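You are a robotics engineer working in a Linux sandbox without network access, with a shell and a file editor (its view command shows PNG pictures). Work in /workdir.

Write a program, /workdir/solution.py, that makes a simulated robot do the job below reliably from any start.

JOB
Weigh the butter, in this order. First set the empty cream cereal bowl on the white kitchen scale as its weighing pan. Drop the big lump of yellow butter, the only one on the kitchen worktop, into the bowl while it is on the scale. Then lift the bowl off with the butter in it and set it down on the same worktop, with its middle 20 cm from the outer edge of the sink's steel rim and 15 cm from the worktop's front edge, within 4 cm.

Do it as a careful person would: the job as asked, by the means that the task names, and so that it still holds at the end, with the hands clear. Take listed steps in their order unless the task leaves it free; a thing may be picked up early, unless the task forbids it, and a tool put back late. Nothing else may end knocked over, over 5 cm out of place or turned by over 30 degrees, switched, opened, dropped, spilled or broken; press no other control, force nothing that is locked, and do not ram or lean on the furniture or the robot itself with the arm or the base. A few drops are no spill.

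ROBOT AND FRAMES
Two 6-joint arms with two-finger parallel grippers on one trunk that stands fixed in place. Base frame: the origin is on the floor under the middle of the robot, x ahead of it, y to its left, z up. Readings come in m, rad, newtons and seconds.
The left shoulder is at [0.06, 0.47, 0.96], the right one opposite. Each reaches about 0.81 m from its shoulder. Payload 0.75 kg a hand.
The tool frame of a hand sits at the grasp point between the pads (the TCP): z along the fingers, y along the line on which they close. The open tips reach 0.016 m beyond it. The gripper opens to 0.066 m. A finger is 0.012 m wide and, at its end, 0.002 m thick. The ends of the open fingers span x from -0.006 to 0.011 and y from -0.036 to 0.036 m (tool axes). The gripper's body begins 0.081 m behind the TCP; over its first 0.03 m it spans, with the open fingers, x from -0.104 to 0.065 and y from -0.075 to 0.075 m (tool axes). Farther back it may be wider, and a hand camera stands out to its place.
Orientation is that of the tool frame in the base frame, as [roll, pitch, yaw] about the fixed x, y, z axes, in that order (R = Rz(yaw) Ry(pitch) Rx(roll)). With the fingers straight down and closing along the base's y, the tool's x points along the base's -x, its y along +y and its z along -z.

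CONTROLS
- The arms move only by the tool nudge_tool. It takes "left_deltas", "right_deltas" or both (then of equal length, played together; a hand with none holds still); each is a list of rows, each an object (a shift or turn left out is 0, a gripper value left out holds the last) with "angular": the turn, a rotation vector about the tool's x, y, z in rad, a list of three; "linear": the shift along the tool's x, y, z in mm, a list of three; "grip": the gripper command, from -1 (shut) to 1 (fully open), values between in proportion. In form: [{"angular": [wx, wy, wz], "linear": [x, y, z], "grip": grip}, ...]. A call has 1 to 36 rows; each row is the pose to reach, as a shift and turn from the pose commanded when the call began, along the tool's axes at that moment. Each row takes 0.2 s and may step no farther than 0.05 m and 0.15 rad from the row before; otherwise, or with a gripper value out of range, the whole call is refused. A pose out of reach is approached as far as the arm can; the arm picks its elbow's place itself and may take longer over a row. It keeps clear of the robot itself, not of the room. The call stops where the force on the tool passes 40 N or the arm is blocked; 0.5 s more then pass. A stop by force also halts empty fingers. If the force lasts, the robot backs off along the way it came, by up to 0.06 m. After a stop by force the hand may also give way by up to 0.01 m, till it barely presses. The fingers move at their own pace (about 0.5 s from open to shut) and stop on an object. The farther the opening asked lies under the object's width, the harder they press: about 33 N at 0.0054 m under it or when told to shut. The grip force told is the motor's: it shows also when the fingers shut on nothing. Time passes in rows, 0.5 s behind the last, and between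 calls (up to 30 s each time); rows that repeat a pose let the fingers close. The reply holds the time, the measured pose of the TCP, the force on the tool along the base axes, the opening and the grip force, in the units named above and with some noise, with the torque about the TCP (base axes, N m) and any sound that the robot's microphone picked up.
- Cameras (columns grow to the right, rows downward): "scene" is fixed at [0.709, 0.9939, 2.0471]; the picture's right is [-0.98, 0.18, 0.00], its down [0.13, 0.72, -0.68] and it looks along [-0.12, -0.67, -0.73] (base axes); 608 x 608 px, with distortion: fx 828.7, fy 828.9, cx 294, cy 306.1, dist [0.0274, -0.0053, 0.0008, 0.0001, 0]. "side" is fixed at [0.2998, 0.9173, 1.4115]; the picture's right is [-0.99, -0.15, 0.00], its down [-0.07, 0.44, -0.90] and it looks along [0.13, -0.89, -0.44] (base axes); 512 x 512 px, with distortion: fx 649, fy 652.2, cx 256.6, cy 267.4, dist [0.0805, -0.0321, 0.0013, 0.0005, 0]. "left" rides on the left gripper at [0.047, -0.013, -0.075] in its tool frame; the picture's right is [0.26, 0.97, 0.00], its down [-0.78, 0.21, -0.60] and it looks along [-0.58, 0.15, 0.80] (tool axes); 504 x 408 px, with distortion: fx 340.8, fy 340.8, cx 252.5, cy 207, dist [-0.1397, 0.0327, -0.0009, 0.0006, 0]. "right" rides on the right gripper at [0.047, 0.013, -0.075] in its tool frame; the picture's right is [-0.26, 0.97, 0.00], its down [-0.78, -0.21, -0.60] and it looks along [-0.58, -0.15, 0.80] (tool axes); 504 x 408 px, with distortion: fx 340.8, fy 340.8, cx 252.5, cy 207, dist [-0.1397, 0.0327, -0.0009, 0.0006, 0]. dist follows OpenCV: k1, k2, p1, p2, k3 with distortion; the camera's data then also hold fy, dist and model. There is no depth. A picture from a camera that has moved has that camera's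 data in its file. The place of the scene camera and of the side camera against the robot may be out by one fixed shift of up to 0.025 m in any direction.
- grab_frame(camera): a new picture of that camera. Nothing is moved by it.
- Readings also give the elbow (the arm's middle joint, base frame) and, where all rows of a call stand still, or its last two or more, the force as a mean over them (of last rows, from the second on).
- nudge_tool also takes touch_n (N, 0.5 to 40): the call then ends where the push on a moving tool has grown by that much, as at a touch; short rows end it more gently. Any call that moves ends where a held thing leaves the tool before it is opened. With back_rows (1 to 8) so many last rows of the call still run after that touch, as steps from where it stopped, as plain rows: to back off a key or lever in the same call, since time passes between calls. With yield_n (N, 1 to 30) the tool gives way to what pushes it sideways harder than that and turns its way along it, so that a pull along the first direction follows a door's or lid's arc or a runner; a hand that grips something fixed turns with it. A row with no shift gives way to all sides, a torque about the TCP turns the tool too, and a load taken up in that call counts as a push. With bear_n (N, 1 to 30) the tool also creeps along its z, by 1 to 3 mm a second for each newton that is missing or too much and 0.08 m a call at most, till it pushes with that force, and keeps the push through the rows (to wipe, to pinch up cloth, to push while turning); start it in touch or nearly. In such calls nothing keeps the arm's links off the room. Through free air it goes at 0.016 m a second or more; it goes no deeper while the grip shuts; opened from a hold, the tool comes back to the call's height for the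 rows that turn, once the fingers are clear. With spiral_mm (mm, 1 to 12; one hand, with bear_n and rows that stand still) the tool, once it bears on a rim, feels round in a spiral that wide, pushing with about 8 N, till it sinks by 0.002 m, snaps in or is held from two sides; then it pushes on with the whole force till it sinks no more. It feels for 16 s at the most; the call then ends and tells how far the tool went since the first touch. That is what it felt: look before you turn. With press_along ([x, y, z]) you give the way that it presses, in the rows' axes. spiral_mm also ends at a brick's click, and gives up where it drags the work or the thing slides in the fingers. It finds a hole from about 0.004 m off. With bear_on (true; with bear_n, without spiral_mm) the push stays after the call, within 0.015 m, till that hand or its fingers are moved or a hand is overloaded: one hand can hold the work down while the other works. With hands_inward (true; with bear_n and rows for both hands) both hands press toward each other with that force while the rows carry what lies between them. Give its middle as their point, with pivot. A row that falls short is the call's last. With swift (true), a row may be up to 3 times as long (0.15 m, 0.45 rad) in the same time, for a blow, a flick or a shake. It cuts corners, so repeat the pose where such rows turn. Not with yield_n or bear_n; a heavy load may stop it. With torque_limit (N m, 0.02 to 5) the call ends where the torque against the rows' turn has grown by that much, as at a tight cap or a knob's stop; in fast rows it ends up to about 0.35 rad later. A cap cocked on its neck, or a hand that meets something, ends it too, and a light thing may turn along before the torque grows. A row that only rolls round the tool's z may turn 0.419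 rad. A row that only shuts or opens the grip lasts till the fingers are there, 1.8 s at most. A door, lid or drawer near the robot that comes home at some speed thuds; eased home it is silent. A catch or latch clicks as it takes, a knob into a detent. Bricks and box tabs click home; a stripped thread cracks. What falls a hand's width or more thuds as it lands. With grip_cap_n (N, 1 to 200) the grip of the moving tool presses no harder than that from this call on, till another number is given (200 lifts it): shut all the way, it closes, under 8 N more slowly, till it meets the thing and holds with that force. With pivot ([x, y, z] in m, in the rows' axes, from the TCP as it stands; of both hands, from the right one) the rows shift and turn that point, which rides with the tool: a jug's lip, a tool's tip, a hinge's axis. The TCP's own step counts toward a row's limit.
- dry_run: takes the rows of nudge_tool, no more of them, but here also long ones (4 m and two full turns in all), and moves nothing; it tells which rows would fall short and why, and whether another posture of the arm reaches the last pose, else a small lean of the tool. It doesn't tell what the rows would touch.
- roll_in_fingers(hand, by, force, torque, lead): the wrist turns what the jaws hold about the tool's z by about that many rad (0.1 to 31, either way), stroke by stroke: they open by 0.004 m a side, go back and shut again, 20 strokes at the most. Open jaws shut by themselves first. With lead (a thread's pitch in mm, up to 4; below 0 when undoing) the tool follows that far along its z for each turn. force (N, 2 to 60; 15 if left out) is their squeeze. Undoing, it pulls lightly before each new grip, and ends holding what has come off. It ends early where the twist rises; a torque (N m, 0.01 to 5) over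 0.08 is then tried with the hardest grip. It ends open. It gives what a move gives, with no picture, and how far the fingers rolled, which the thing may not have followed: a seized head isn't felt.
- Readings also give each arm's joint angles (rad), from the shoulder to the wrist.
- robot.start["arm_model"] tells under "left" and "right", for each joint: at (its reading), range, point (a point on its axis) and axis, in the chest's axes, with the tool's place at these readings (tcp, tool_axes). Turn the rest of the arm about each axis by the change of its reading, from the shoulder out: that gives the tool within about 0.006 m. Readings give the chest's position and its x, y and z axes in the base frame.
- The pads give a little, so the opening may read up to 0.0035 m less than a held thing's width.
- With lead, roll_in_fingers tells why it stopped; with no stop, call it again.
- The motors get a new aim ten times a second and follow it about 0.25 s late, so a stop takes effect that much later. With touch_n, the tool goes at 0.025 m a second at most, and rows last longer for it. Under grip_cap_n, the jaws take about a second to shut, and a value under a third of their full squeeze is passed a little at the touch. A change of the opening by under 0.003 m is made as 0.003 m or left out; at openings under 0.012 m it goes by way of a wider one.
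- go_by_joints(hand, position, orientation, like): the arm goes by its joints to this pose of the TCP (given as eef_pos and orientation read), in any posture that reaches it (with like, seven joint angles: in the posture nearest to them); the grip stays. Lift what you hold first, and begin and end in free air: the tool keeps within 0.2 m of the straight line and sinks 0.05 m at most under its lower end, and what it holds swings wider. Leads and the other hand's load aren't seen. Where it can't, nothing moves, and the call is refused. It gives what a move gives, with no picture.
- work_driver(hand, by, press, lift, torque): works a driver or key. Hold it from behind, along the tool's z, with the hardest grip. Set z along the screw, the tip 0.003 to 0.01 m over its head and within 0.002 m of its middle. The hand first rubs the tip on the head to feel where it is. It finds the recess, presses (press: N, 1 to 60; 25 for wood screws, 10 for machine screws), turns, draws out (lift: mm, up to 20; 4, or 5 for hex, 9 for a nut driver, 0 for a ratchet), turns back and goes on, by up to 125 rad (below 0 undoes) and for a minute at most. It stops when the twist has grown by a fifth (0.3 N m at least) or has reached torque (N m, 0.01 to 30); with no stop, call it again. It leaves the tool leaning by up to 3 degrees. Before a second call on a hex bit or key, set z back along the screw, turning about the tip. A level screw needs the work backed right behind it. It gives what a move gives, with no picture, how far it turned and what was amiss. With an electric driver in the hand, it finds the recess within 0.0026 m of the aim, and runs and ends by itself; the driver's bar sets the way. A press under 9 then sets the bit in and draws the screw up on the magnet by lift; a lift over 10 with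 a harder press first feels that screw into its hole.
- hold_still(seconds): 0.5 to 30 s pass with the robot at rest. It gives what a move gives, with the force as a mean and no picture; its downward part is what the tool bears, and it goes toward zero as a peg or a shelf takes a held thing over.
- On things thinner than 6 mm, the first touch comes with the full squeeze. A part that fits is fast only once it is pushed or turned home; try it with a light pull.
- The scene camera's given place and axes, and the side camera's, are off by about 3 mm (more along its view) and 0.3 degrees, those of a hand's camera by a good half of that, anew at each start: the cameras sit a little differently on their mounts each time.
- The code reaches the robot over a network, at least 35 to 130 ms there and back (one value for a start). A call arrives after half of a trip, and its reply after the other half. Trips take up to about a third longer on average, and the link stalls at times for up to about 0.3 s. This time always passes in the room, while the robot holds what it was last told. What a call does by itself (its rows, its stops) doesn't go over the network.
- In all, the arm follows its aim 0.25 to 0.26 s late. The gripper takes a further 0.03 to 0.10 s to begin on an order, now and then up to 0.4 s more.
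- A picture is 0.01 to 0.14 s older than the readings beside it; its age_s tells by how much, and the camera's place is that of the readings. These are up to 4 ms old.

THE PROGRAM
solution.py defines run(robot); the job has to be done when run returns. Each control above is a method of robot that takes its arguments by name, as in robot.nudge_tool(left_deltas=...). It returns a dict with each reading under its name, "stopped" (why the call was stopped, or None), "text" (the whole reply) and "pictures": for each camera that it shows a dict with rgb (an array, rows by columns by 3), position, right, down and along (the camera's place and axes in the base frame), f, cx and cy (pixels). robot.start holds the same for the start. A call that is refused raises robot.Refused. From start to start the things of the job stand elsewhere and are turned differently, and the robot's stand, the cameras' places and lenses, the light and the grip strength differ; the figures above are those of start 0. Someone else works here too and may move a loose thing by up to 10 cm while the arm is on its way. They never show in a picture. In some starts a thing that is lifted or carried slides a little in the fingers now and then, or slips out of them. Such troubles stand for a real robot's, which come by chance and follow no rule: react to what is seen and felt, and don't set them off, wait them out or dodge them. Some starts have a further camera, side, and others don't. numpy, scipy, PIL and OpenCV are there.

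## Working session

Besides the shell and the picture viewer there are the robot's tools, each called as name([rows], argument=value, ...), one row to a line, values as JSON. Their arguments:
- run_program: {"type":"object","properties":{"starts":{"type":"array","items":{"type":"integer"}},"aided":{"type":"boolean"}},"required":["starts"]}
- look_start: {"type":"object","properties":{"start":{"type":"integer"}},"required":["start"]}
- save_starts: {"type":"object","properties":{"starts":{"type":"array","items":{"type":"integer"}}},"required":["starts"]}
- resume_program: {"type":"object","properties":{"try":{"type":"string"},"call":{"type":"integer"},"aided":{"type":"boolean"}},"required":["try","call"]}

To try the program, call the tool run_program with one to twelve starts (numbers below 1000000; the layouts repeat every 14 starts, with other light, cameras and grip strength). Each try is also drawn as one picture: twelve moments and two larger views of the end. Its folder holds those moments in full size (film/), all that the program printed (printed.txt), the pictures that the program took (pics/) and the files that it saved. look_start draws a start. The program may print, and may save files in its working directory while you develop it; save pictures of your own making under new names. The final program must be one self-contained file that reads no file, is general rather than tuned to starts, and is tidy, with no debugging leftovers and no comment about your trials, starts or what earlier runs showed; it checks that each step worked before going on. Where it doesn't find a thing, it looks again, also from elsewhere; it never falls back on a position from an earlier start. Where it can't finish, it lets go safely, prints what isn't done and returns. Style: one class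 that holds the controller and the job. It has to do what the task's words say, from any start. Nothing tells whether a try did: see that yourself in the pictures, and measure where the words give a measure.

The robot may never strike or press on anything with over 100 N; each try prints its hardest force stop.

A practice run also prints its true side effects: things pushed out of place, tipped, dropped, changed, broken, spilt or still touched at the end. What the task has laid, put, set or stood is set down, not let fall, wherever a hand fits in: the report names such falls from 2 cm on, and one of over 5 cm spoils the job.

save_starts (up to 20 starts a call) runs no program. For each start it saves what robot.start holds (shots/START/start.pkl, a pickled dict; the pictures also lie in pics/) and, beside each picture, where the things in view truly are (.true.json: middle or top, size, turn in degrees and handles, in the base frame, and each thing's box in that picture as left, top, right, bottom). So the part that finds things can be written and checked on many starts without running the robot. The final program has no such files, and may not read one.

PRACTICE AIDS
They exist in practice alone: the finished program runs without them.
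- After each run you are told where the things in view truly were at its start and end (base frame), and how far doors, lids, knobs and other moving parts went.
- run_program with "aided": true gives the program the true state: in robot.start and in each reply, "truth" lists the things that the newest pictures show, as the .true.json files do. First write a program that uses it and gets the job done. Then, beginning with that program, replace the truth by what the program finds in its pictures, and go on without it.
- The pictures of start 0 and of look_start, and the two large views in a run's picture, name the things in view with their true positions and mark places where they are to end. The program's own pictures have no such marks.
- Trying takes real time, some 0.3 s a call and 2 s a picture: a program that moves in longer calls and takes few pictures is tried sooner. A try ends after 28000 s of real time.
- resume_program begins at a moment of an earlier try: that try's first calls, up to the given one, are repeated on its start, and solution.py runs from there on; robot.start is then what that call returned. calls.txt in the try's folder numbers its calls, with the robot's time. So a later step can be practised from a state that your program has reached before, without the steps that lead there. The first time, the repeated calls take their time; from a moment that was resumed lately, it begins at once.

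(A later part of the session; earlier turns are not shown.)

run_program(starts=[56,57,58,59,60,61,62,63,64,65,66,67], aided=true)

```text
start 56: the program ran to its end; ended at 165 s after 158 calls; force stops 0; side effects: none; picture: runs/012_start56/film.png
truly, at the start (base frame, m): cereal bowl middle [0.539, 0.235, 0.944], turned 163.0 degrees; kitchen scale pan top [0.568, 0.03, 0.928], turned -90.0 degrees; butter piece middle [0.365, -0.099, 0.939], turned -145.0 degrees; right kitchen unit worktop top [0.638, -0.197, 0.91], turned -90.0 degrees; tea towel middle [0.5, -0.332, 0.913], its own corners [[0.667, -0.446, 0.911], [0.665, -0.441, 0.913], [0.658, -0.442, 0.914], [0.654, -0.442, 0.916]], 26% lying open; oven mode dial middle [0.315, 0.205, 0.806], turned to 0.0 degrees (shut 0.0, open 270.0); cake tin middle [0.55, -0.63, 0.947], turned 90.0 degrees; kitchen scale tare button middle [0.464, -0.025, 0.929], slid to -0.0 (shut 0.0, open 0.002); kitchen scale middle [0.55, 0.03, 0.919], turned -90.0 degrees
truly, at the end (base frame, m): cereal bowl middle [0.474, 0.225, 0.944], turned 157.0 degrees; kitchen scale pan top [0.568, 0.03, 0.928], turned -90.0 degrees; butter piece middle [0.461, 0.202, 0.952], turned 141.0 degrees; right kitchen unit worktop top [0.638, -0.197, 0.91], turned -90.0 degrees; tea towel middle [0.5, -0.332, 0.913], its own corners [[0.667, -0.446, 0.911], [0.665, -0.441, 0.913], [0.658, -0.442, 0.914], [0.654, -0.442, 0.916]], 26% lying open; cake tin middle [0.55, -0.63, 0.947], turned 90.0 degrees; sieve middle [0.77, -0.33, 0.956], turned 90.0 degrees; kitchen scale tare button middle [0.464, -0.025, 0.929], slid to -0.0 (shut 0.0, open 0.002); oven mode dial middle [0.315, 0.205, 0.806], turned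 to 0.0 degrees (shut 0.0, open 270.0)
truly, parts that move: oven mode dial turns from 0 (shut) to 270 (open) degrees: 0 at the start, 0 to 0 on the way, 0 at the end; kitchen scale tare button slides from 0 (shut) to 2 (open) mm: -0 at the start, -0 to -0 on the way, -0 at the end; oven temperature dial turns from 0 (shut) to 260 (open) degrees: 0 at the start, 0 to 0 on the way, 0 at the end; oven door turns from 0 (shut) to 88 (open) degrees: -0 at the start, -0 to -0 on the way, -0 at the end
Done: the bowl with the butter stands 0.4 cm from its place.

start 57: the program ran to its end; ended at 181 s after 168 calls; force stops 0; side effects: none; picture: runs/012_start57/film.png
truly, at the start (base frame, m): cereal bowl middle [0.585, 0.192, 0.944], turned 26.0 degrees; kitchen scale pan top [0.518, -0.02, 0.928], turned -90.0 degrees; butter piece middle [0.327, -0.227, 0.939], turned 11.0 degrees; right kitchen unit worktop top [0.588, -0.247, 0.91], turned -90.0 degrees; tea towel middle [0.45, -0.382, 0.913], its own corners [[0.617, -0.496, 0.911], [0.615, -0.491, 0.913], [0.608, -0.492, 0.914], [0.604, -0.492, 0.916]], 26% lying open; cake tin middle [0.5, -0.68, 0.947], turned 90.0 degrees
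truly, at the end (base frame, m): cereal bowl middle [0.428, 0.181, 0.944], turned 17.0 degrees; kitchen scale pan top [0.518, -0.02, 0.928], turned -90.0 degrees; butter piece middle [0.426, 0.183, 0.947], turned -39.0 degrees; right kitchen unit worktop top [0.588, -0.247, 0.91], turned -90.0 degrees; tea towel middle [0.45, -0.382, 0.913], its own corners [[0.617, -0.496, 0.911], [0.615, -0.491, 0.913], [0.608, -0.492, 0.914], [0.604, -0.492, 0.916]], 26% lying open; cake tin middle [0.5, -0.68, 0.947], turned 90.0 degrees; sieve middle [0.72, -0.38, 0.956], turned 90.0 degrees; tap spout middle [0.75, 0.65, 1.182], turned to 0.0 degrees (shut 0.0, open 60.0); kitchen scale tare button middle [0.414, -0.075, 0.929], slid to -0.0 (shut 0.0, open 0.002)
truly, parts that move: kitchen scale tare button slides from 0 (shut) to 2 (open) mm: -0 at the start, -0 to -0 on the way, -0 at the end; oven temperature dial turns from 0 (shut) to 260 (open) degrees: 0 at the start, 0 to 0 on the way, 0 at the end; tap spout turns from 0 (shut) to 60 (open) degrees: 0 at the start, 0 to 0 on the way, 0 at the end; oven mode dial turns from 0 (shut) to 270 (open) degrees: 0 at the start, 0 to 0 on the way, 0 at the end
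Done: the bowl with the butter stands 0.1 cm from its place.

start 58: the program ran to its end; ended at 213 s after 191 calls; force stops 0; side effects: none; picture: runs/012_start58/film.png
truly, at the start (base frame, m): cereal bowl middle [0.665, 0.285, 0.944], turned 148.0 degrees; kitchen scale pan top [0.518, 0.08, 0.928], turned -90.0 degrees; butter piece middle [0.558, -0.068, 0.939], turned 174.0 degrees; right kitchen unit worktop top [0.588, -0.147, 0.91], turned -90.0 degrees; cake tin middle [0.5, -0.58, 0.947], turned 90.0 degrees; tea towel middle [0.45, -0.282, 0.913], its own corners [[0.617, -0.396, 0.911], [0.615, -0.391, 0.913], [0.608, -0.392, 0.914], [0.604, -0.392, 0.916]], 26% lying open
truly, at the end (base frame, m): cereal bowl middle [0.435, 0.28, 0.944], turned 138.0 degrees; kitchen scale pan top [0.518, 0.08, 0.928], turned -90.0 degrees; butter piece middle [0.433, 0.276, 0.935], turned -98.0 degrees; right kitchen unit worktop top [0.588, -0.147, 0.91], turned -90.0 degrees; tea towel middle [0.45, -0.282, 0.913], its own corners [[0.617, -0.396, 0.911], [0.615, -0.391, 0.913], [0.608, -0.392, 0.914], [0.604, -0.392, 0.916]], 26% lying open; cake tin middle [0.5, -0.58, 0.947], turned 90.0 degrees; sieve middle [0.72, -0.28, 0.956], turned 90.0 degrees; kitchen scale tare button middle [0.414, 0.025, 0.929], slid to -0.0 (shut 0.0, open 0.002); oven mode dial middle [0.265, 0.255, 0.806], turned to 0.0 degrees (shut 0.0, open 270.0)
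truly, parts that move: kitchen scale tare button slides from 0 (shut) to 2 (open) mm: -0 at the start, -0 to -0 on the way, -0 at the end; oven mode dial turns from 0 (shut) to 270 (open) degrees: 0 at the start, 0 to 0 on the way, 0 at the end; tap spout turns from 0 (shut) to 60 (open) degrees: 0 at the start, 0 to 0 on the way, 0 at the end; oven temperature dial turns from 0 (shut) to 260 (open) degrees: 0 at the start, 0 to 0 on the way, 0 at the end
Trouble in dropping the butter into the bowl: the butter slipped in the fingers.
Done: the bowl with the butter stands 0.5 cm from its place.

start 59: the program ran to its end; ended at 159 s after 160 calls; force stops 0; side effects: none; picture: runs/012_start59/film.png
truly, at the start (base frame, m): cereal bowl middle [0.703, 0.324, 0.944], turned -107.0 degrees; kitchen scale pan top [0.518, 0.08, 0.928], turned -90.0 degrees; butter piece middle [0.445, -0.071, 0.939], turned -74.0 degrees; right kitchen unit worktop top [0.588, -0.147, 0.91], turned -90.0 degrees; cake tin middle [0.5, -0.58, 0.947], turned 90.0 degrees; tea towel middle [0.45, -0.282, 0.913], its own corners [[0.617, -0.396, 0.911], [0.615, -0.391, 0.913], [0.608, -0.392, 0.914], [0.604, -0.392, 0.916]], 26% lying open
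truly, at the end (base frame, m): cereal bowl middle [0.427, 0.281, 0.944], turned -105.0 degrees; kitchen scale pan top [0.518, 0.08, 0.928], turned -90.0 degrees; butter piece middle [0.429, 0.288, 0.947], turned 8.0 degrees; right kitchen unit worktop top [0.588, -0.147, 0.91], turned -90.0 degrees; tea towel middle [0.45, -0.282, 0.913], its own corners [[0.617, -0.396, 0.911], [0.615, -0.391, 0.913], [0.608, -0.392, 0.914], [0.604, -0.392, 0.916]], 26% lying open; cake tin middle [0.5, -0.58, 0.947], turned 90.0 degrees; sieve middle [0.72, -0.28, 0.956], turned 90.0 degrees; tap spout middle [0.75, 0.75, 1.182], turned to 0.0 degrees (shut 0.0, open 60.0); kitchen scale tare button middle [0.414, 0.025, 0.929], slid to -0.0 (shut 0.0, open 0.002); oven mode dial middle [0.265, 0.255, 0.806], turned to 0.0 degrees (shut 0.0, open 270.0)
truly, parts that move: kitchen scale tare button slides from 0 (shut) to 2 (open) mm: -0 at the start, -0 to -0 on the way, -0 at the end; oven temperature dial turns from 0 (shut) to 260 (open) degrees: 0 at the start, 0 to 0 on the way, 0 at the end; oven mode dial turns from 0 (shut) to 270 (open) degrees: 0 at the start, 0 to 0 on the way, 0 at the end; tap spout turns from 0 (shut) to 60 (open) degrees: 0 at the start, 0 to 0 on the way, 0 at the end
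Done: the bowl with the butter stands 0.1 cm from its place.

start 60: the program ran to its end; ended at 154 s after 162 calls; force stops 0; side effects: none; picture: runs/012_start60/film.png
truly, at the start (base frame, m): cereal bowl middle [0.539, 0.278, 0.944], turned 26.0 degrees; kitchen scale pan top [0.518, 0.03, 0.928], turned -90.0 degrees; butter piece middle [0.339, -0.127, 0.939], turned 145.0 degrees; right kitchen unit worktop top [0.588, -0.197, 0.91], turned -90.0 degrees; tea towel middle [0.45, -0.332, 0.913], its own corners [[0.617, -0.446, 0.911], [0.615, -0.441, 0.913], [0.608, -0.442, 0.914], [0.604, -0.442, 0.916]], 26% lying open; cake tin middle [0.5, -0.63, 0.947], turned 90.0 degrees; oven mode dial middle [0.265, 0.205, 0.806], turned to 0.0 degrees (shut 0.0, open 270.0); kitchen scale middle [0.5, 0.03, 0.919], turned -90.0 degrees; kitchen scale tare button middle [0.414, -0.025, 0.929], slid to -0.0 (shut 0.0, open 0.002)
truly, at the end (base frame, m): cereal bowl middle [0.427, 0.229, 0.944], turned 19.0 degrees; kitchen scale pan top [0.518, 0.03, 0.928], turned -90.0 degrees; butter piece middle [0.435, 0.233, 0.947], turned 146.0 degrees; right kitchen unit worktop top [0.588, -0.197, 0.91], turned -90.0 degrees; tea towel middle [0.45, -0.332, 0.913], its own corners [[0.617, -0.446, 0.911], [0.615, -0.441, 0.913], [0.608, -0.442, 0.914], [0.604, -0.442, 0.916]], 26% lying open; cake tin middle [0.5, -0.63, 0.947], turned 90.0 degrees; sieve middle [0.72, -0.33, 0.956], turned 90.0 degrees; kitchen scale tare button middle [0.414, -0.025, 0.929], slid to -0.0 (shut 0.0, open 0.002)
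truly, parts that move: oven mode dial turns from 0 (shut) to 270 (open) degrees: 0 at the start, 0 to 0 on the way, 0 at the end; kitchen scale tare button slides from 0 (shut) to 2 (open) mm: -0 at the start, -0 to -0 on the way, -0 at the end; tap spout turns from 0 (shut) to 60 (open) degrees: 0 at the start, 0 to 0 on the way, 0 at the end; oven temperature dial turns from 0 (shut) to 260 (open) degrees: 0 at the start, 0 to 0 on the way, 0 at the end; oven door turns from 0 (shut) to 88 (open) degrees: -0 at the start, -0 to -0 on the way, -0 at the end
Done: the bowl with the butter stands 0.2 cm from its place.

start 61: the program ran to its end; ended at 166 s after 162 calls; force stops 0; side effects: none; picture: runs/012_start61/film.png
truly, at the start (base frame, m): cereal bowl middle [0.598, 0.248, 0.944], turned -33.0 degrees; kitchen scale pan top [0.618, -0.02, 0.928], turned -90.0 degrees; butter piece middle [0.451, -0.18, 0.939], turned -102.0 degrees; right kitchen unit worktop top [0.688, -0.247, 0.91], turned -90.0 degrees; tea towel middle [0.55, -0.382, 0.913], its own corners [[0.717, -0.496, 0.911], [0.715, -0.491, 0.913], [0.708, -0.492, 0.914], [0.704, -0.492, 0.916]], 26% lying open; oven mode dial middle [0.365, 0.155, 0.806], turned to 0.0 degrees (shut 0.0, open 270.0); kitchen scale tare button middle [0.514, -0.075, 0.929], slid to -0.0 (shut 0.0, open 0.002); cake tin middle [0.6, -0.68, 0.947], turned 90.0 degrees; kitchen scale middle [0.6, -0.02, 0.919], turned -90.0 degrees
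truly, at the end (base frame, m): cereal bowl middle [0.508, 0.173, 0.944], turned -58.0 degrees; kitchen scale pan top [0.618, -0.02, 0.928], turned -90.0 degrees; butter piece middle [0.489, 0.174, 0.933], turned 6.0 degrees; right kitchen unit worktop top [0.688, -0.247, 0.91], turned -90.0 degrees; tea towel middle [0.55, -0.382, 0.913], its own corners [[0.717, -0.496, 0.911], [0.715, -0.491, 0.913], [0.708, -0.492, 0.914], [0.704, -0.492, 0.916]], 26% lying open; cake tin middle [0.6, -0.68, 0.947], turned 90.0 degrees; sieve middle [0.82, -0.38, 0.956], turned 90.0 degrees; tap spout middle [0.85, 0.65, 1.182], turned to 0.0 degrees (shut 0.0, open 60.0); kitchen scale tare button middle [0.514, -0.075, 0.929], slid to -0.0 (shut 0.0, open 0.002)
truly, parts that move: oven mode dial turns from 0 (shut) to 270 (open) degrees: 0 at the start, 0 to 0 on the way, 0 at the end; kitchen scale tare button slides from 0 (shut) to 2 (open) mm: -0 at the start, -0 to -0 on the way, -0 at the end; oven temperature dial turns from 0 (shut) to 260 (open) degrees: 0 at the start, 0 to 0 on the way, 0 at the end; tap spout turns from 0 (shut) to 60 (open) degrees: 0 at the start, 0 to 0 on the way, 0 at the end; oven door turns from 0 (shut) to 88 (open) degrees: -0 at the start, -0 to -0 on the way, -0 at the end
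Done: the bowl with the butter stands 2.1 cm from its place.

start 62: the program ran to its end; ended at 211 s after 209 calls; force stops 0; side effects: none; picture: runs/012_start62/film.png
truly, at the start (base frame, m): cereal bowl middle [0.537, 0.16, 0.944], turned 95.0 degrees; kitchen scale pan top [0.568, -0.02, 0.928], turned -90.0 degrees; butter piece middle [0.376, -0.153, 0.939], turned 55.0 degrees; right kitchen unit worktop top [0.638, -0.247, 0.91], turned -90.0 degrees; tea towel middle [0.5, -0.382, 0.913], its own corners [[0.667, -0.496, 0.911], [0.665, -0.491, 0.913], [0.658, -0.492, 0.914], [0.654, -0.492, 0.916]], 26% lying open; cake tin middle [0.55, -0.68, 0.947], turned 90.0 degrees
truly, at the end (base frame, m): cereal bowl middle [0.475, 0.184, 0.944], turned 90.0 degrees; kitchen scale pan top [0.568, -0.02, 0.928], turned -90.0 degrees; butter piece middle [0.482, 0.189, 0.947], turned -39.0 degrees; right kitchen unit worktop top [0.638, -0.247, 0.91], turned -90.0 degrees; tea towel middle [0.5, -0.382, 0.913], its own corners [[0.667, -0.496, 0.911], [0.665, -0.491, 0.913], [0.658, -0.492, 0.914], [0.654, -0.492, 0.916]], 26% lying open; cake tin middle [0.55, -0.68, 0.947], turned 90.0 degrees; sieve middle [0.77, -0.38, 0.956], turned 90.0 degrees; kitchen scale tare button middle [0.464, -0.075, 0.929], slid to -0.0 (shut 0.0, open 0.002); oven mode dial middle [0.315, 0.155, 0.806], turned to 0.0 degrees (shut 0.0, open 270.0)
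truly, parts that move: kitchen scale tare button slides from 0 (shut) to 2 (open) mm: -0 at the start, -0 to -0 on the way, -0 at the end; oven temperature dial turns from 0 (shut) to 260 (open) degrees: 0 at the start, 0 to 0 on the way, 0 at the end; oven mode dial turns from 0 (shut) to 270 (open) degrees: 0 at the start, 0 to 0 on the way, 0 at the end; oven door turns from 0 (shut) to 88 (open) degrees: -0 at the start, -0 to -0 on the way, -0 at the end
Done: the bowl with the butter stands 0.4 cm from its place.

start 63: the program ran to its end; ended at 168 s after 165 calls; force stops 0; side effects: none; picture: runs/012_start63/film.png
truly, at the start (base frame, m): cereal bowl middle [0.538, 0.226, 0.944], turned -178.0 degrees; kitchen scale pan top [0.518, -0.07, 0.928], turned -90.0 degrees; butter piece middle [0.293, -0.222, 0.939], turned 179.0 degrees; right kitchen unit worktop top [0.588, -0.297, 0.91], turned -90.0 degrees; kitchen scale tare button middle [0.414, -0.125, 0.929], slid to -0.0 (shut 0.0, open 0.002); kitchen scale middle [0.5, -0.07, 0.919], turned -90.0 degrees; oven temperature dial middle [0.265, -0.235, 0.806], turned to 0.0 degrees (shut 0.0, open 260.0); oven mode dial middle [0.265, 0.105, 0.806], turned to 0.0 degrees (shut 0.0, open 270.0)
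truly, at the end (base frame, m): cereal bowl middle [0.433, 0.135, 0.944], turned 173.0 degrees; kitchen scale pan top [0.518, -0.07, 0.928], turned -90.0 degrees; butter piece middle [0.439, 0.138, 0.947], turned 150.0 degrees; right kitchen unit worktop top [0.588, -0.297, 0.91], turned -90.0 degrees; tea towel middle [0.45, -0.432, 0.913], its own corners [[0.617, -0.546, 0.911], [0.615, -0.541, 0.913], [0.608, -0.542, 0.914], [0.604, -0.542, 0.916]], 26% lying open; cake tin middle [0.5, -0.73, 0.947], turned 90.0 degrees; sieve middle [0.72, -0.43, 0.956], turned 90.0 degrees; kitchen scale tare button middle [0.414, -0.125, 0.929], slid to -0.0 (shut 0.0, open 0.002); tap spout middle [0.75, 0.6, 1.182], turned to 0.0 degrees (shut 0.0, open 60.0)
truly, parts that move: kitchen scale tare button slides from 0 (shut) to 2 (open) mm: -0 at the start, -0 to -0 on the way, -0 at the end; oven temperature dial turns from 0 (shut) to 260 (open) degrees: 0 at the start, 0 to 0 on the way, 0 at the end; oven mode dial turns from 0 (shut) to 270 (open) degrees: 0 at the start, 0 to 0 on the way, 0 at the end; tap spout turns from 0 (shut) to 60 (open) degrees: 0 at the start, 0 to 0 on the way, 0 at the end; oven door turns from 0 (shut) to 88 (open) degrees: -0 at the start, -0 to -0 on the way, -0 at the end
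Done: the bowl with the butter stands 0.7 cm from its place.

start 64: the program ran to its end; ended at 167 s after 160 calls; force stops 0; side effects: none; picture: runs/012_start64/film.png
truly, at the start (base frame, m): cereal bowl middle [0.567, 0.136, 0.944], turned 85.0 degrees; kitchen scale pan top [0.518, -0.07, 0.928], turned -90.0 degrees; butter piece middle [0.361, -0.231, 0.939], turned 105.0 degrees; right kitchen unit worktop top [0.588, -0.297, 0.91], turned -90.0 degrees; kitchen scale tare button middle [0.414, -0.125, 0.929], slid to -0.0 (shut 0.0, open 0.002); kitchen scale middle [0.5, -0.07, 0.919], turned -90.0 degrees; oven temperature dial middle [0.265, -0.235, 0.806], turned to 0.0 degrees (shut 0.0, open 260.0); oven mode dial middle [0.265, 0.105, 0.806], turned to 0.0 degrees (shut 0.0, open 270.0)
truly, at the end (base frame, m): cereal bowl middle [0.424, 0.125, 0.944], turned 73.0 degrees; kitchen scale pan top [0.518, -0.07, 0.928], turned -90.0 degrees; butter piece middle [0.429, 0.126, 0.947], turned 145.0 degrees; right kitchen unit worktop top [0.588, -0.297, 0.91], turned -90.0 degrees; tea towel middle [0.45, -0.432, 0.913], its own corners [[0.617, -0.546, 0.911], [0.615, -0.541, 0.913], [0.609, -0.542, 0.914], [0.604, -0.542, 0.916]], 26% lying open; cake tin middle [0.5, -0.73, 0.947], turned 90.0 degrees; sieve middle [0.72, -0.43, 0.956], turned 90.0 degrees; tap spout middle [0.75, 0.6, 1.182], turned to 0.0 degrees (shut 0.0, open 60.0); kitchen scale tare button middle [0.414, -0.125, 0.929], slid to -0.0 (shut 0.0, open 0.002)
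truly, parts that move: kitchen scale tare button slides from 0 (shut) to 2 (open) mm: -0 at the start, -0 to -0 on the way, -0 at the end; oven temperature dial turns from 0 (shut) to 260 (open) degrees: 0 at the start, 0 to 0 on the way, 0 at the end; oven mode dial turns from 0 (shut) to 270 (open) degrees: 0 at the start, 0 to 0 on the way, 0 at the end; tap spout turns from 0 (shut) to 60 (open) degrees: 0 at the start, 0 to 0 on the way, 0 at the end
Done: the bowl with the butter stands 0.2 cm from its place.

start 65: the program ran to its end; ended at 174 s after 178 calls; force stops 0; side effects: none; picture: runs/012_start65/film.png
truly, at the start (base frame, m): cereal bowl middle [0.706, 0.324, 0.944], turned -89.0 degrees; kitchen scale pan top [0.568, 0.03, 0.928], turned -90.0 degrees; butter piece middle [0.42, -0.182, 0.939], turned -3.0 degrees; right kitchen unit worktop top [0.638, -0.197, 0.91], turned -90.0 degrees; tea towel middle [0.5, -0.332, 0.913], its own corners [[0.667, -0.446, 0.911], [0.665, -0.441, 0.913], [0.658, -0.442, 0.914], [0.654, -0.442, 0.916]], 26% lying open; cake tin middle [0.55, -0.63, 0.947], turned 90.0 degrees
truly, at the end (base frame, m): cereal bowl middle [0.484, 0.239, 0.944], turned -98.0 degrees; kitchen scale pan top [0.568, 0.03, 0.928], turned -90.0 degrees; butter piece middle [0.484, 0.248, 0.947], turned -2.0 degrees; right kitchen unit worktop top [0.638, -0.197, 0.91], turned -90.0 degrees; tea towel middle [0.5, -0.332, 0.913], its own corners [[0.667, -0.446, 0.911], [0.665, -0.441, 0.913], [0.658, -0.442, 0.914], [0.654, -0.442, 0.916]], 26% lying open; cake tin middle [0.55, -0.63, 0.947], turned 90.0 degrees; sieve middle [0.77, -0.33, 0.956], turned 90.0 degrees; tap spout middle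 [0.8, 0.7, 1.182], turned to 0.0 degrees (shut 0.0, open 60.0); kitchen scale tare button middle [0.464, -0.025, 0.929], slid to -0.0 (shut 0.0, open 0.002); oven mode dial middle [0.315, 0.205, 0.806], turned to 0.0 degrees (shut 0.0, open 270.0)
truly, parts that move: kitchen scale tare button slides from 0 (shut) to 2 (open) mm: -0 at the start, -0 to -0 on the way, -0 at the end; tap spout turns from 0 (shut) to 60 (open) degrees: 0 at the start, 0 to 0 on the way, 0 at the end; oven mode dial turns from 0 (shut) to 270 (open) degrees: 0 at the start, 0 to 0 on the way, 0 at the end; tap lever turns from 0 (shut) to 40 (open) degrees: -0 at the start, -0 to -0 on the way, -0 at the end; oven temperature dial turns from 0 (shut) to 260 (open) degrees: 0 at the start, 0 to 0 on the way, 0 at the end
Done: the bowl with the butter stands 0.7 cm from its place.

start 66: the program ran to its end; ended at 156 s after 161 calls; force stops 0; side effects: none; picture: runs/012_start66/film.png
truly, at the start (base frame, m): cereal bowl middle [0.638, 0.139, 0.944], turned -96.0 degrees; kitchen scale pan top [0.518, -0.12, 0.928], turned -90.0 degrees; butter piece middle [0.527, -0.314, 0.939], turned -71.0 degrees; right kitchen unit worktop top [0.588, -0.347, 0.91], turned -90.0 degrees; kitchen scale tare button middle [0.414, -0.175, 0.929], slid to -0.0 (shut 0.0, open 0.002); kitchen scale middle [0.5, -0.12, 0.919], turned -90.0 degrees; oven temperature dial middle [0.265, -0.285, 0.806], turned to 0.0 degrees (shut 0.0, open 260.0)
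truly, at the end (base frame, m): cereal bowl middle [0.429, 0.078, 0.944], turned -117.0 degrees; kitchen scale pan top [0.518, -0.12, 0.928], turned -90.0 degrees; butter piece middle [0.429, 0.088, 0.947], turned -44.0 degrees; right kitchen unit worktop top [0.588, -0.347, 0.91], turned -90.0 degrees; tea towel middle [0.45, -0.482, 0.913], its own corners [[0.617, -0.596, 0.911], [0.615, -0.591, 0.913], [0.608, -0.592, 0.914], [0.604, -0.592, 0.916]], 26% lying open; cake tin middle [0.5, -0.78, 0.947], turned 90.0 degrees; sieve middle [0.72, -0.48, 0.956], turned 90.0 degrees; kitchen scale tare button middle [0.414, -0.175, 0.929], slid to -0.0 (shut 0.0, open 0.002); tap spout middle [0.75, 0.55, 1.182], turned to 0.0 degrees (shut 0.0, open 60.0)
truly, parts that move: kitchen scale tare button slides from 0 (shut) to 2 (open) mm: -0 at the start, -0 to -0 on the way, -0 at the end; oven temperature dial turns from 0 (shut) to 260 (open) degrees: 0 at the start, 0 to 0 on the way, 0 at the end; tap spout turns from 0 (shut) to 60 (open) degrees: 0 at the start, 0 to 0 on the way, 0 at the end; oven mode dial turns from 0 (shut) to 270 (open) degrees: 0 at the start, 0 to 0 on the way, 0 at the end
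Done: the bowl with the butter stands 0.2 cm from its place.

start 67: the program ran to its end; ended at 171 s after 174 calls; force stops 0; side effects: none; picture: runs/012_start67/film.png
truly, at the start (base frame, m): cereal bowl middle [0.712, 0.254, 0.944], turned -83.0 degrees; kitchen scale pan top [0.518, 0.08, 0.928], turned -90.0 degrees; butter piece middle [0.333, -0.039, 0.939], turned 160.0 degrees; right kitchen unit worktop top [0.588, -0.147, 0.91], turned -90.0 degrees; cake tin middle [0.5, -0.58, 0.947], turned 90.0 degrees; tea towel middle [0.45, -0.282, 0.913], its own corners [[0.617, -0.396, 0.911], [0.615, -0.391, 0.913], [0.608, -0.392, 0.914], [0.604, -0.392, 0.916]], 26% lying open; oven mode dial middle [0.265, 0.255, 0.806], turned to 0.0 degrees (shut 0.0, open 270.0); kitchen scale tare button middle [0.414, 0.025, 0.929], slid to -0.0 (shut 0.0, open 0.002); kitchen scale middle [0.5, 0.08, 0.919], turned -90.0 degrees
truly, at the end (base frame, m): cereal bowl middle [0.433, 0.278, 0.944], turned -92.0 degrees; kitchen scale pan top [0.518, 0.08, 0.928], turned -90.0 degrees; butter piece middle [0.441, 0.283, 0.947], turned 150.0 degrees; right kitchen unit worktop top [0.588, -0.147, 0.91], turned -90.0 degrees; tea towel middle [0.45, -0.282, 0.913], its own corners [[0.617, -0.396, 0.911], [0.615, -0.391, 0.913], [0.608, -0.392, 0.914], [0.604, -0.392, 0.916]], 26% lying open; cake tin middle [0.5, -0.58, 0.947], turned 90.0 degrees; sieve middle [0.72, -0.28, 0.956], turned 90.0 degrees; tap spout middle [0.75, 0.75, 1.182], turned to 0.0 degrees (shut 0.0, open 60.0); kitchen scale tare button middle [0.414, 0.025, 0.929], slid to -0.0 (shut 0.0, open 0.002)
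truly, parts that move: oven mode dial turns from 0 (shut) to 270 (open) degrees: 0 at the start, 0 to 0 on the way, 0 at the end; kitchen scale tare button slides from 0 (shut) to 2 (open) mm: -0 at the start, -0 to -0 on the way, -0 at the end; oven temperature dial turns from 0 (shut) to 260 (open) degrees: 0 at the start, 0 to 0 on the way, 0 at the end; tap spout turns from 0 (shut) to 60 (open) degrees: 0 at the start, 0 to 0 on the way, 0 at the end; oven door turns from 0 (shut) to 88 (open) degrees: -0 at the start, -0 to -0 on the way, -0 at the end
Done: the bowl with the butter stands 0.5 cm from its place.
```

```bash
cd /workdir && python3 sm.py 012; python3 t11.py 012 | cut -d'|' -f1,3,4 | sed 's/lean fwd.*| fit/ fit/'
```

```text
012_start56 L0 Fmax33 stops[] | z1,26,43,44,42,42,41,36,41,38 t5 | z22,38,36,41,45,45,44,46,45,46 t2 | pan [-1,-3] [-3,-5] end [-6,-5]
012_start57 L1 Fmax32 stops[] | z1,27,41,42,40,37,37,36,35,33,35,42 t2 | z18,38,35,44,48,49,52,52,54,52,51,40 t2 | pan [1,3] [1,3] end [-2,1]
012_start58 L2 Fmax34 stops[(111, 'left')] | z5,23,44,54,45,45,45,45,46,45,44 t2 | z17,36,44,50,47,47,47,49,46,48,48 t3 | pan [1,-2] [1,-2] [2,-2] end [5,0]
012_start59 L3 Fmax36 stops[] | z-0,18,34,40,37,38,38,38,41,40,41,39 t3 | z18,35,42,41,41,44,44,46,47 t1 | pan [0,18] [-4,19] end [-3,1]
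012_start60 L4 Fmax33 stops[] | z-0,24,43,47,45,42,42,41,42,40,40 t2 | z19,37,43,41,43,43,45,44,47,46 t2 | pan [0,-1] [1,-1] end [-3,-1]
012_start61 L5 Fmax33 stops[] | z0,22,41,42,40,40,37,38,37,35,39 t12 | z24,39,32,43,42,42,45,45,43 t9 | pan [-16,22] [-13,20] end [-22,-7]
012_start62 L6 Fmax33 stops[] | z4,30,43,0,20,12,18,18,18,20 t29 | z21,41,33,38 t13 | z24,45,49,48,48,51,53,47,50,49,46 t6 | pan [11,-3] [-13,5] [-13,5] end [-5,4]
012_start63 L7 Fmax32 stops[] | z0,28,42,43,42,40,40,36,36,33,38,34,39 t9 | z25,37,37,43,44,44,48,45,50,45 t8 | pan [-3,7] [-3,7] end [3,5]
012_start64 L8 Fmax31 stops[] | z2,22,44,45,43,40,41,37,40,34,42 t7 | z21,37,37,44,45,45,49,50,52,48 t7 | pan [-6,2] [-6,2] end [-6,-5]
012_start65 L9 Fmax38 stops[] | z1,26,41,43,42,41,39,41,39,38,40,41,36 t5 | z22,48,39,36,44,46,48,48,49,50,47,45 t3 | pan [8,-2] [8,-2] end [4,9]
012_start66 L10 Fmax33 stops[] | z5,20,40,45,41,40,42,47,46,36,42,43 t14 | z25,37,32,42,46,42,44,45,48,43 t9 | pan [-25,26] [-25,26] end [-1,-2]
012_start67 L11 Fmax34 stops[] | z7,26,35,40,42,42,43,47,47,48,43,48,43 t5 | z19,38,47,42,45,46,48,48,50,49 t4 | pan [3,-2] [5,-4] end [3,-2]
012_start56 46  fit r68 h43 lean25 | t5 dr-4 dz3 op8.9
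012_start56 160  fit r66 h44 lean25 | t0 dr1 dz0 op8.7
012_start57 49  fit r67 h42 lean26 | t2 dr-1 dz1 op9.2
012_start57 166  fit r68 h42 lean25 | t0 dr-3 dz0 op9.2
012_start58 47  fit r65 h42 lean26 | t1 dr0 dz1 op9.5
012_start58 209  fit r65 h45 lean27 | t2 dr2 dz1 op9.0
012_start59 46  fit r69 h41 lean23 | t2 dr-4 dz1 op8.3
012_start59 162  fit r69 h42 lean24 | t1 dr-1 dz1 op9.3
012_start60 46  fit r68 h41 lean25 | t1 dr-1 dz1 op9.0
012_start60 163  fit r65 h43 lean25 | t1 dr1 dz1 op8.4
012_start61 46  fit r70 h41 lean24 | t0 dr-3 dz0 op8.4
012_start61 163  fit r68 h43 lean36 | t9 dr0 dz9 op9.9
012_start62 47  fit r66 h43 lean27 | t4 dr2 dz2 op8.6
012_start62 105  fit r67 h44 lean35 | t13 dr-4 dz7 op8.6
012_start62 217  fit r66 h48 lean30 | t6 dr4 dz8 op9.0
012_start63 46  fit r68 h43 lean25 | t4 dr-2 dz2 op8.5
012_start63 165  fit r66 h43 lean32 | t8 dr1 dz6 op8.2
012_start64 49  fit r69 h39 lean24 | t0 dr-4 dz0 op9.6
012_start64 162  fit r69 h42 lean32 | t7 dr-1 dz4 op9.6
012_start65 55  fit r69 h43 lean24 | t4 dr-2 dz2 op8.8
012_start65 176  fit r67 h43 lean26 | t3 dr-2 dz2 op8.3
012_start66 46  fit r68 h42 lean26 | t1 dr-1 dz1 op9.7
012_start66 162  fit r66 h42 lean34 | t9 dr1 dz8 op9.1
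012_start67 46  fit r65 h46 lean28 | t5 dr4 dz3 op9.6
012_start67 176  fit r66 h45 lean27 | t3 dr2 dz2 op9.2
```

```bash
cd /workdir && python3 lg.py 012_start66 0 90 nudge_tool,survey move_bowl | cut -c1-170; python3 lg.py 012_start62 44 78 nudge_tool,survey move_bowl | cut -c1-170
```

```text
32 SURVEY {'scale': '[504,-120,910]', 'bowl': '[641,136,910]', 'butter': '[530,-313,910]', 'goal': '[432,78,910]'} False | true ('[518,-120,928]', '[638,139,910]', '[527,
33 move_bowl.open_to l r1 p[387,296,1159] e[-1,-2,-2] lean1 F19 q3 1.10 op46.0 | bowl[638,139,910] t0 but[527,-314,910] t0
34 approach.move l r8 p[544,191,1061] e[-4,-1,-6] lean25 F24 q3 1.04 op46.0
37 approach.move l r2 p[559,192,1037] e[-1,-1,1] lean27 F10 q3 1.10 op46.0
40 approach.move l r2 p[566,189,1003] e[0,0,0] lean26 F9 q3 1.15 op46.0
43 approach.move l r2 p[570,185,988] e[-1,0,0] lean26 F9 q3 1.15 op46.0
44 approach.move l r2 p[574,182,968] e[-2,2,-4] lean25 F16 q3 1.15 op46.0
45 approach.move l r2 p[580,178,954] e[-3,4,-6] lean26 F21 q3 1.15 op46.0
46 move_bowl.take l r3 p[581,178,954] e[-2,3,-6] lean26 F11 q3 1.15 op9.7 | bowl[637,139,911] t1 but[527,-314,910] t0
47 move_bowl.move l r2 p[581,177,960] e[-2,3,-14] lean25 F28 q3 1.11 op9.7 | bowl[636,139,915] t0 but[527,-314,910] t0
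48 move_bowl.move l r4 p[581,177,975] e[-1,1,-38] lean25 F14 q3 1.06 op9.7 | bowl[637,139,930] t0 but[527,-314,910] t0
49 move_bowl.move l r3 p[582,176,994] e[1,0,-42] lean25 F13 q3 1.01 op9.7 | bowl[638,138,950] t0 but[527,-314,910] t0
50 move_bowl.move l r3 p[571,154,999] e[3,1,-37] lean27 F33 q3 1.04 op9.7 | bowl[625,113,957] t3 but[527,-314,910] t0
51 move_bowl.move l r4 p[555,128,993] e[3,1,-37] lean29 F30 q3 1.09 op9.7 | bowl[607,85,953] t4 but[527,-314,910] t0
52 move_bowl.move l r3 p[542,105,991] e[2,1,-38] lean30 F32 q3 1.11 op9.7 | bowl[592,60,953] t5 but[527,-314,910] t0
53 move_bowl.move l r3 p[527,80,993] e[1,0,-36] lean32 F26 q3 1.12 op9.7 | bowl[576,33,956] t7 but[527,-314,910] t0
54 move_bowl.move l r3 p[515,57,996] e[1,1,-31] lean34 F24 q3 1.12 op9.7 | bowl[562,8,962] t9 but[527,-314,910] t0
55 move_bowl.move l r4 p[502,34,994] e[0,2,-11] lean36 F4 q3 1.13 op9.7 | bowl[546,-17,962] t11 but[527,-314,910] t0
56 move_bowl.move l r3 p[486,11,983] e[-2,4,-17] lean36 F17 q3 1.13 op9.7 | bowl[528,-43,952] t11 but[527,-314,910] t0
57 move_bowl.move l r3 p[476,-13,988] e[-1,5,-18] lean38 F28 q3 1.09 op9.7 | bowl[515,-69,959] t13 but[527,-314,910] t0
58 move_bowl.move l r3 p[460,-38,987] e[-2,5,-19] lean39 F27 q3 1.06 op9.7 | bowl[497,-95,960] t14 but[527,-314,910] t0
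59 let_go.lower l r2 p[462,-40,986] e[0,3,-14] lean40 F4 q3 1.06 op9.7
60 let_go.lower l r2 p[460,-39,979] e[0,1,-15] lean40 F9 q3 1.08 op9.7
61 let_go.lower l r2 p[460,-36,971] e[0,3,-17] lean39 F7 q3 1.10 op9.7
62 let_go.lower l r2 p[459,-38,970] e[-1,3,-12] lean40 F8 q3 1.10 op9.7
63 let_go.lower l r2 p[460,-38,965] e[-1,3,-11] lean40 F8 q3 1.12 op9.7
64 let_go.lower l r2 p[461,-37,962] e[0,4,-8] lean40 F8 q3 1.12 op9.7
65 let_go.lower l r2 p[461,-38,962] e[1,4,-3] lean40 F9 q3 1.13 op9.7
66 let_go.lower l r2 p[462,-38,961] e[3,4,3] lean40 F9 q3 1.13 op9.6
67 let_go.open_to l r3 p[460,-39,955] e[1,3,-3] lean40 F6 q3 1.13 op50.6 | bowl[504,-101,929] t3 but[527,-314,910] t0
68 back_off.move l r3 p[451,-29,964] e[1,1,-31] lean39 F28 q3 1.19 op50.3
69 back_off.move l r2 p[444,-20,991] e[2,-2,-28] lean40 F25 q3 1.23 op50.3
70 back_off.move l r2 p[434,-8,1006] e[2,-2,-27] lean39 F23 q3 1.27 op50.3
71 back_off.move l r2 p[426,4,1023] e[2,-2,-26] lean40 F22 q3 1.32 op50.3
72 back_off.move l r2 p[417,15,1044] e[2,-2,-23] lean40 F21 q3 1.35 op50.3
73 back_off.move l r2 p[409,25,1062] e[3,-3,-21] lean40 F21 q3 1.36 op50.3
44 approach.move l r2 p[476,210,966] e[1,3,-2] lean25 F7 q3 1.68 op46.1
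45 approach.move l r2 p[479,208,952] e[-3,5,-7] lean24 F14 q3 1.68 op46.1
46 approach.move l r2 p[482,204,955] e[-3,5,-9] lean26 F14 q3 1.67 op46.1
47 move_bowl.take l r3 p[482,204,955] e[-2,4,-9] lean25 F11 q3 1.67 op8.6 | bowl[537,157,912] t4 but[376,-153,910] t0
48 move_bowl.move l r3 p[481,204,959] e[-3,4,-33] lean24 F14 q3 1.65 op8.6 | bowl[536,158,916] t3 but[376,-153,910] t0
49 move_bowl.move l r3 p[485,202,984] e[0,2,-32] lean25 F12 q3 1.59 op8.6 | bowl[540,155,942] t4 but[376,-153,910] t0
50 move_bowl.move l r2 p[482,204,997] e[0,2,-33] lean25 F13 q3 1.58 op8.6 | bowl[537,157,955] t4 but[376,-153,910] t0
51 move_bowl.move l r4 p[487,179,1000] e[-2,6,-12] lean27 F15 q3 1.51 op17.6 | bowl[533,142,921] t23 but[376,-153,910] t0
52 move_bowl.move l r4 p[493,149,1018] e[-2,5,-12] lean27 F22 q3 1.36 op18.0 | bowl[538,109,940] t22 but[376,-153,910] t0
53 move_bowl.move l r3 p[498,123,1021] e[-2,6,-10] lean29 F21 q3 1.28 op20.5 | bowl[540,87,934] t29 but[376,-153,910] t0
54 move_bowl.move l r3 p[503,95,1020] e[-2,6,-16] lean29 F23 q3 1.16 op19.1 | bowl[553,59,939] t24 but[376,-153,910] t0
55 move_bowl.move l r3 p[509,67,1018] e[-2,5,-18] lean30 F26 q3 1.04 op19.1 | bowl[558,29,939] t23 but[376,-153,910] t0
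56 move_bowl.move l r3 p[516,40,1016] e[0,5,-18] lean31 F29 q3 0.89 op19.1 | bowl[565,0,938] t22 but[376,-153,910] t0
57 move_bowl.move l r3 p[514,38,1018] e[3,-1,-42] lean31 F12 q3 0.88 op19.1 | bowl[563,-3,940] t22 but[376,-153,910] t0
58 let_go.lower l r2 p[514,38,1014] e[3,-1,-39] lean31 F29 q3 0.89 op18.7
59 let_go.lower l r2 p[514,37,1007] e[2,-2,-40] lean31 F29 q3 0.93 op9.4
60 let_go.lower l r2 p[513,38,1000] e[2,-2,-42] lean31 F11 q3 0.95 op9.0
61 let_go.lower l r2 p[512,38,994] e[0,-1,-42] lean31 F30 q3 0.97 op9.0
62 let_go.lower l r2 p[512,39,989] e[-1,0,-41] lean31 F30 q3 0.99 op9.0
63 let_go.lower l r2 p[514,38,985] e[-1,0,-38] lean32 F26 q3 1.00 op9.0
64 let_go.lower l r2 p[513,39,977] e[-1,1,-40] lean32 F27 q3 1.03 op9.0
65 let_go.lower l r3 p[514,41,977] e[-2,5,-17] lean31 F22 q3 1.03 op9.0
66 let_go.lower l r2 p[515,38,976] e[0,5,-12] lean32 F5 q3 1.03 op9.0
67 let_go.open_to l r3 p[516,37,977] e[0,4,-11] lean32 F11 q3 1.03 op50.4 | bowl[580,-23,928] t0 but[376,-153,910] t0
68 back_off.move l r3 p[510,41,990] e[3,0,-35] lean32 F13 q3 1.04 op50.4
69 back_off.move l r2 p[503,48,1011] e[4,-2,-32] lean33 F25 q3 1.07 op50.4
70 back_off.move l r2 p[495,56,1027] e[5,-3,-30] lean33 F24 q3 1.10 op50.4
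71 back_off.move l r2 p[486,65,1044] e[5,-2,-27] lean32 F23 q3 1.11 op50.4
72 back_off.move l r2 p[480,70,1059] e[6,-4,-26] lean33 F22 q3 1.12 op50.4
```

```bash
cd /workdir && python3 lg.py 012_start61 140 230 nudge_tool,survey,find_bowl move_bowl | cut -c1-170; python3 lg.py 012_start58 95 125 nudge_tool,survey drop_butter | cut -c1-190
```

```text
148 SURVEY {'scale': '[604,-20,910]', 'bowl': '[609,-1,930]', 'butter': '[604,101,910]', 'goal': '[530,178,910]'} True | true ('[618,-20,928]', '[605,0,928]', '[588,-20,9
149 move_bowl.open_to l r1 p[501,396,1177] e[0,3,1] lean15 F10 q3 0.89 op46.0 | bowl[605,0,928] t0 but[588,-20,940] t69
150 approach.move l r11 p[526,73,1081] e[0,6,0] lean39 F23 q3 0.99 op46.0
152    find_bowl eye[511,145,1133] d[-2,-5,9] s0.69 sh0.78
153 approach.move l r2 p[527,59,1055] e[0,5,1] lean38 F19 q3 0.99 op46.0
155    find_bowl eye[515,131,1107] d[-2,-5,8] s0.65 sh0.71
156 approach.move l r2 p[536,51,1028] e[0,3,4] lean38 F7 q3 0.99 op46.0
158    find_bowl eye[524,123,1080] d[-2,-6,7] s0.64 sh0.70
159 approach.move l r2 p[540,47,1012] e[0,2,7] lean38 F8 q3 1.00 op46.0
160 approach.move l r2 p[544,43,994] e[0,1,7] lean38 F8 q3 1.01 op46.0
161 approach.move l r2 p[546,40,971] e[-3,2,1] lean37 F23 q3 1.00 op46.0
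162 approach.move l r2 p[550,39,976] e[-3,0,-1] lean38 F16 q3 1.00 op46.0
163 move_bowl.take l r3 p[550,39,974] e[-2,0,-2] lean38 F6 q3 0.99 op9.9 | bowl[606,1,937] t9 but[569,-1,938] t81
164 move_bowl.move l r2 p[550,40,975] e[-3,1,-10] lean37 F22 q3 0.99 op9.9 | bowl[605,1,938] t8 but[568,0,939] t81
165 move_bowl.move l r3 p[551,39,991] e[-2,2,-10] lean38 F20 q3 0.94 op9.9 | bowl[606,0,954] t9 but[570,-1,955] t81
166 move_bowl.move l r4 p[539,62,986] e[0,-1,-33] lean35 F32 q3 1.07 op9.9 | bowl[595,24,945] t6 but[560,22,947] t80
167 move_bowl.move l r4 p[527,87,996] e[0,-2,-30] lean35 F29 q3 1.21 op9.9 | bowl[583,51,956] t6 but[548,48,958] t80
168 move_bowl.move l r3 p[514,113,997] e[1,-2,-27] lean33 F26 q3 1.32 op9.5 | bowl[572,79,954] t4 but[534,74,957] t81
169 move_bowl.move l r3 p[501,137,999] e[0,-2,-25] lean31 F24 q3 1.43 op9.5 | bowl[560,105,954] t3 but[523,99,958] t80
170 move_bowl.move l r3 p[489,163,1002] e[1,-1,-22] lean30 F23 q3 1.51 op9.5 | bowl[548,132,956] t2 but[512,126,960] t80
171 move_bowl.move l r3 p[477,187,1004] e[2,-1,-20] lean28 F22 q3 1.58 op9.5 | bowl[536,157,956] t2 but[500,150,961] t80
172 move_bowl.move l r3 p[464,212,1004] e[2,0,-17] lean27 F20 q3 1.67 op9.5 | bowl[524,183,955] t4 but[488,175,961] t81
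173 let_go.lower l r2 p[463,213,1000] e[0,1,-15] lean26 F18 q3 1.68 op9.5
174 let_go.lower l r2 p[464,212,998] e[0,1,-11] lean27 F14 q3 1.69 op9.5
175 let_go.lower l r2 p[464,212,996] e[-1,2,0] lean27 F1 q3 1.70 op9.5
176 let_go.lower l r2 p[465,212,989] e[-1,2,0] lean27 F8 q3 1.70 op9.5
177 let_go.lower l r2 p[465,212,985] e[0,2,1] lean27 F3 q3 1.71 op9.5
178 let_go.lower l r2 p[464,211,979] e[-1,2,1] lean27 F4 q3 1.73 op9.5
179 let_go.lower l r2 p[465,211,973] e[0,1,2] lean27 F5 q3 1.73 op9.5
180 let_go.lower l r2 p[464,212,966] e[-1,1,1] lean27 F4 q3 1.76 op9.5
181 let_go.lower l r2 p[465,212,961] e[0,1,2] lean27 F5 q3 1.76 op9.5
182 let_go.lower l r2 p[465,211,960] e[1,0,7] lean27 F7 q3 1.77 op9.1
183 let_go.lower l r2 p[465,210,957] e[2,-1,10] lean28 F11 q3 1.78 op9.1
184 let_go.lower l r2 p[465,211,957] e[2,-2,16] lean28 F12 q3 1.78 op9.1
185 let_go.lower l r2 p[465,211,956] e[3,-3,21] lean27 F15 q3 1.78 op9.1
186 let_go.open_to l r3 p[466,214,948] e[4,0,14] lean26 F11 q3 1.78 op50.5 | bowl[525,182,910] t0 but[498,167,915] t80
187 back_off.move l r2 p[458,219,955] e[4,0,-8] lean25 F17 q3 1.78 op50.2
188 back_off.move l r2 p[448,223,983] e[1,0,-10] lean26 F11 q3 1.78 op50.2
189 back_off.move l r2 p[441,227,999] e[-1,-1,-13] lean26 F10 q3 1.78 op50.2
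190 back_off.move l r2 p[437,232,1019] e[0,-1,-13] lean27 F9 q3 1.77 op50.2
191 back_off.move l r2 p[429,238,1039] e[0,-1,-12] lean27 F10 q3 1.75 op50.2
192 back_off.move l r2 p[422,243,1056] e[1,0,-13] lean27 F9 q3 1.74 op50.2
199    find_bowl eye[421,686,1760] None
200    find_bowl eye[476,426,1246] d[3,-4,4] s0.65 sh0.91
201    find_bowl eye[469,-475,1260] d[6,-7,2] s0.66 sh1.00
202    find_bowl eye[893,1097,1701] d[3,-5,0] s0.65 sh1.00
213 SURVEY {'scale': '[604,-20,910]', 'bowl': '[511,169,914]', 'butter': None, 'goal': '[530,178,910]'} True | true ('[618,-20,928]', '[508,173,910]', '[489,174,904]')
95 approach.move r r5 p[556,-124,1000] e[2,-1,-4] lean43 F14 q3 1.00 op66.0
98 approach.move r r2 p[554,-109,977] e[1,-1,0] lean43 F8 q3 1.01 op66.0
101 approach.move r r2 p[555,-88,955] e[-2,-2,-4] lean43 F27 q3 0.95 op66.0
104 approach.move r r2 p[558,-79,946] e[-1,-3,-4] lean43 F27 q3 0.90 op66.0
105 approach.move r r2 p[560,-68,938] e[-1,-3,-3] lean43 F29 q3 0.85 op66.0
106 drop_butter.take r r3 p[562,-67,938] e[0,-2,-3] lean43 F12 q3 0.84 op34.3 | bowl[519,78,928] t0 but[560,-68,910] t0
107 drop_butter.move r r6 p[561,-66,972] e[0,-1,-32] lean43 F18 q3 0.76 op34.3
108 drop_butter.move r r10 p[524,-76,979] e[2,0,-27] lean28 F31 q3 0.97 op34.3
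109 drop_butter.move r r10 p[481,-88,977] e[1,-1,-23] lean14 F11 q3 0.96 op34.3
110 drop_butter.move r r7 p[484,-84,1055] e[3,3,-28] lean23 F9 q3 0.92 op34.3
111 drop_butter.move r r5 p[496,-36,1055] e[1,-1,-4] lean34 F5 q3 0.92 op17.8 !!stopped in row 5 (right hand): the held thing left the tool; the commanded pose is now the
112 let_go.lower r r2 p[496,-36,1052] e[1,0,3] lean34 F9 q3 0.93 op0.0
113 let_go.open_to r r3 p[496,-36,1050] e[0,0,1] lean34 F12 q3 0.93 op49.9 | bowl[519,78,928] t0 but[496,-79,898] t94
114 back_off.move r r2 p[494,-38,1058] e[3,3,-15] lean34 F26 q3 0.94 op49.9
```

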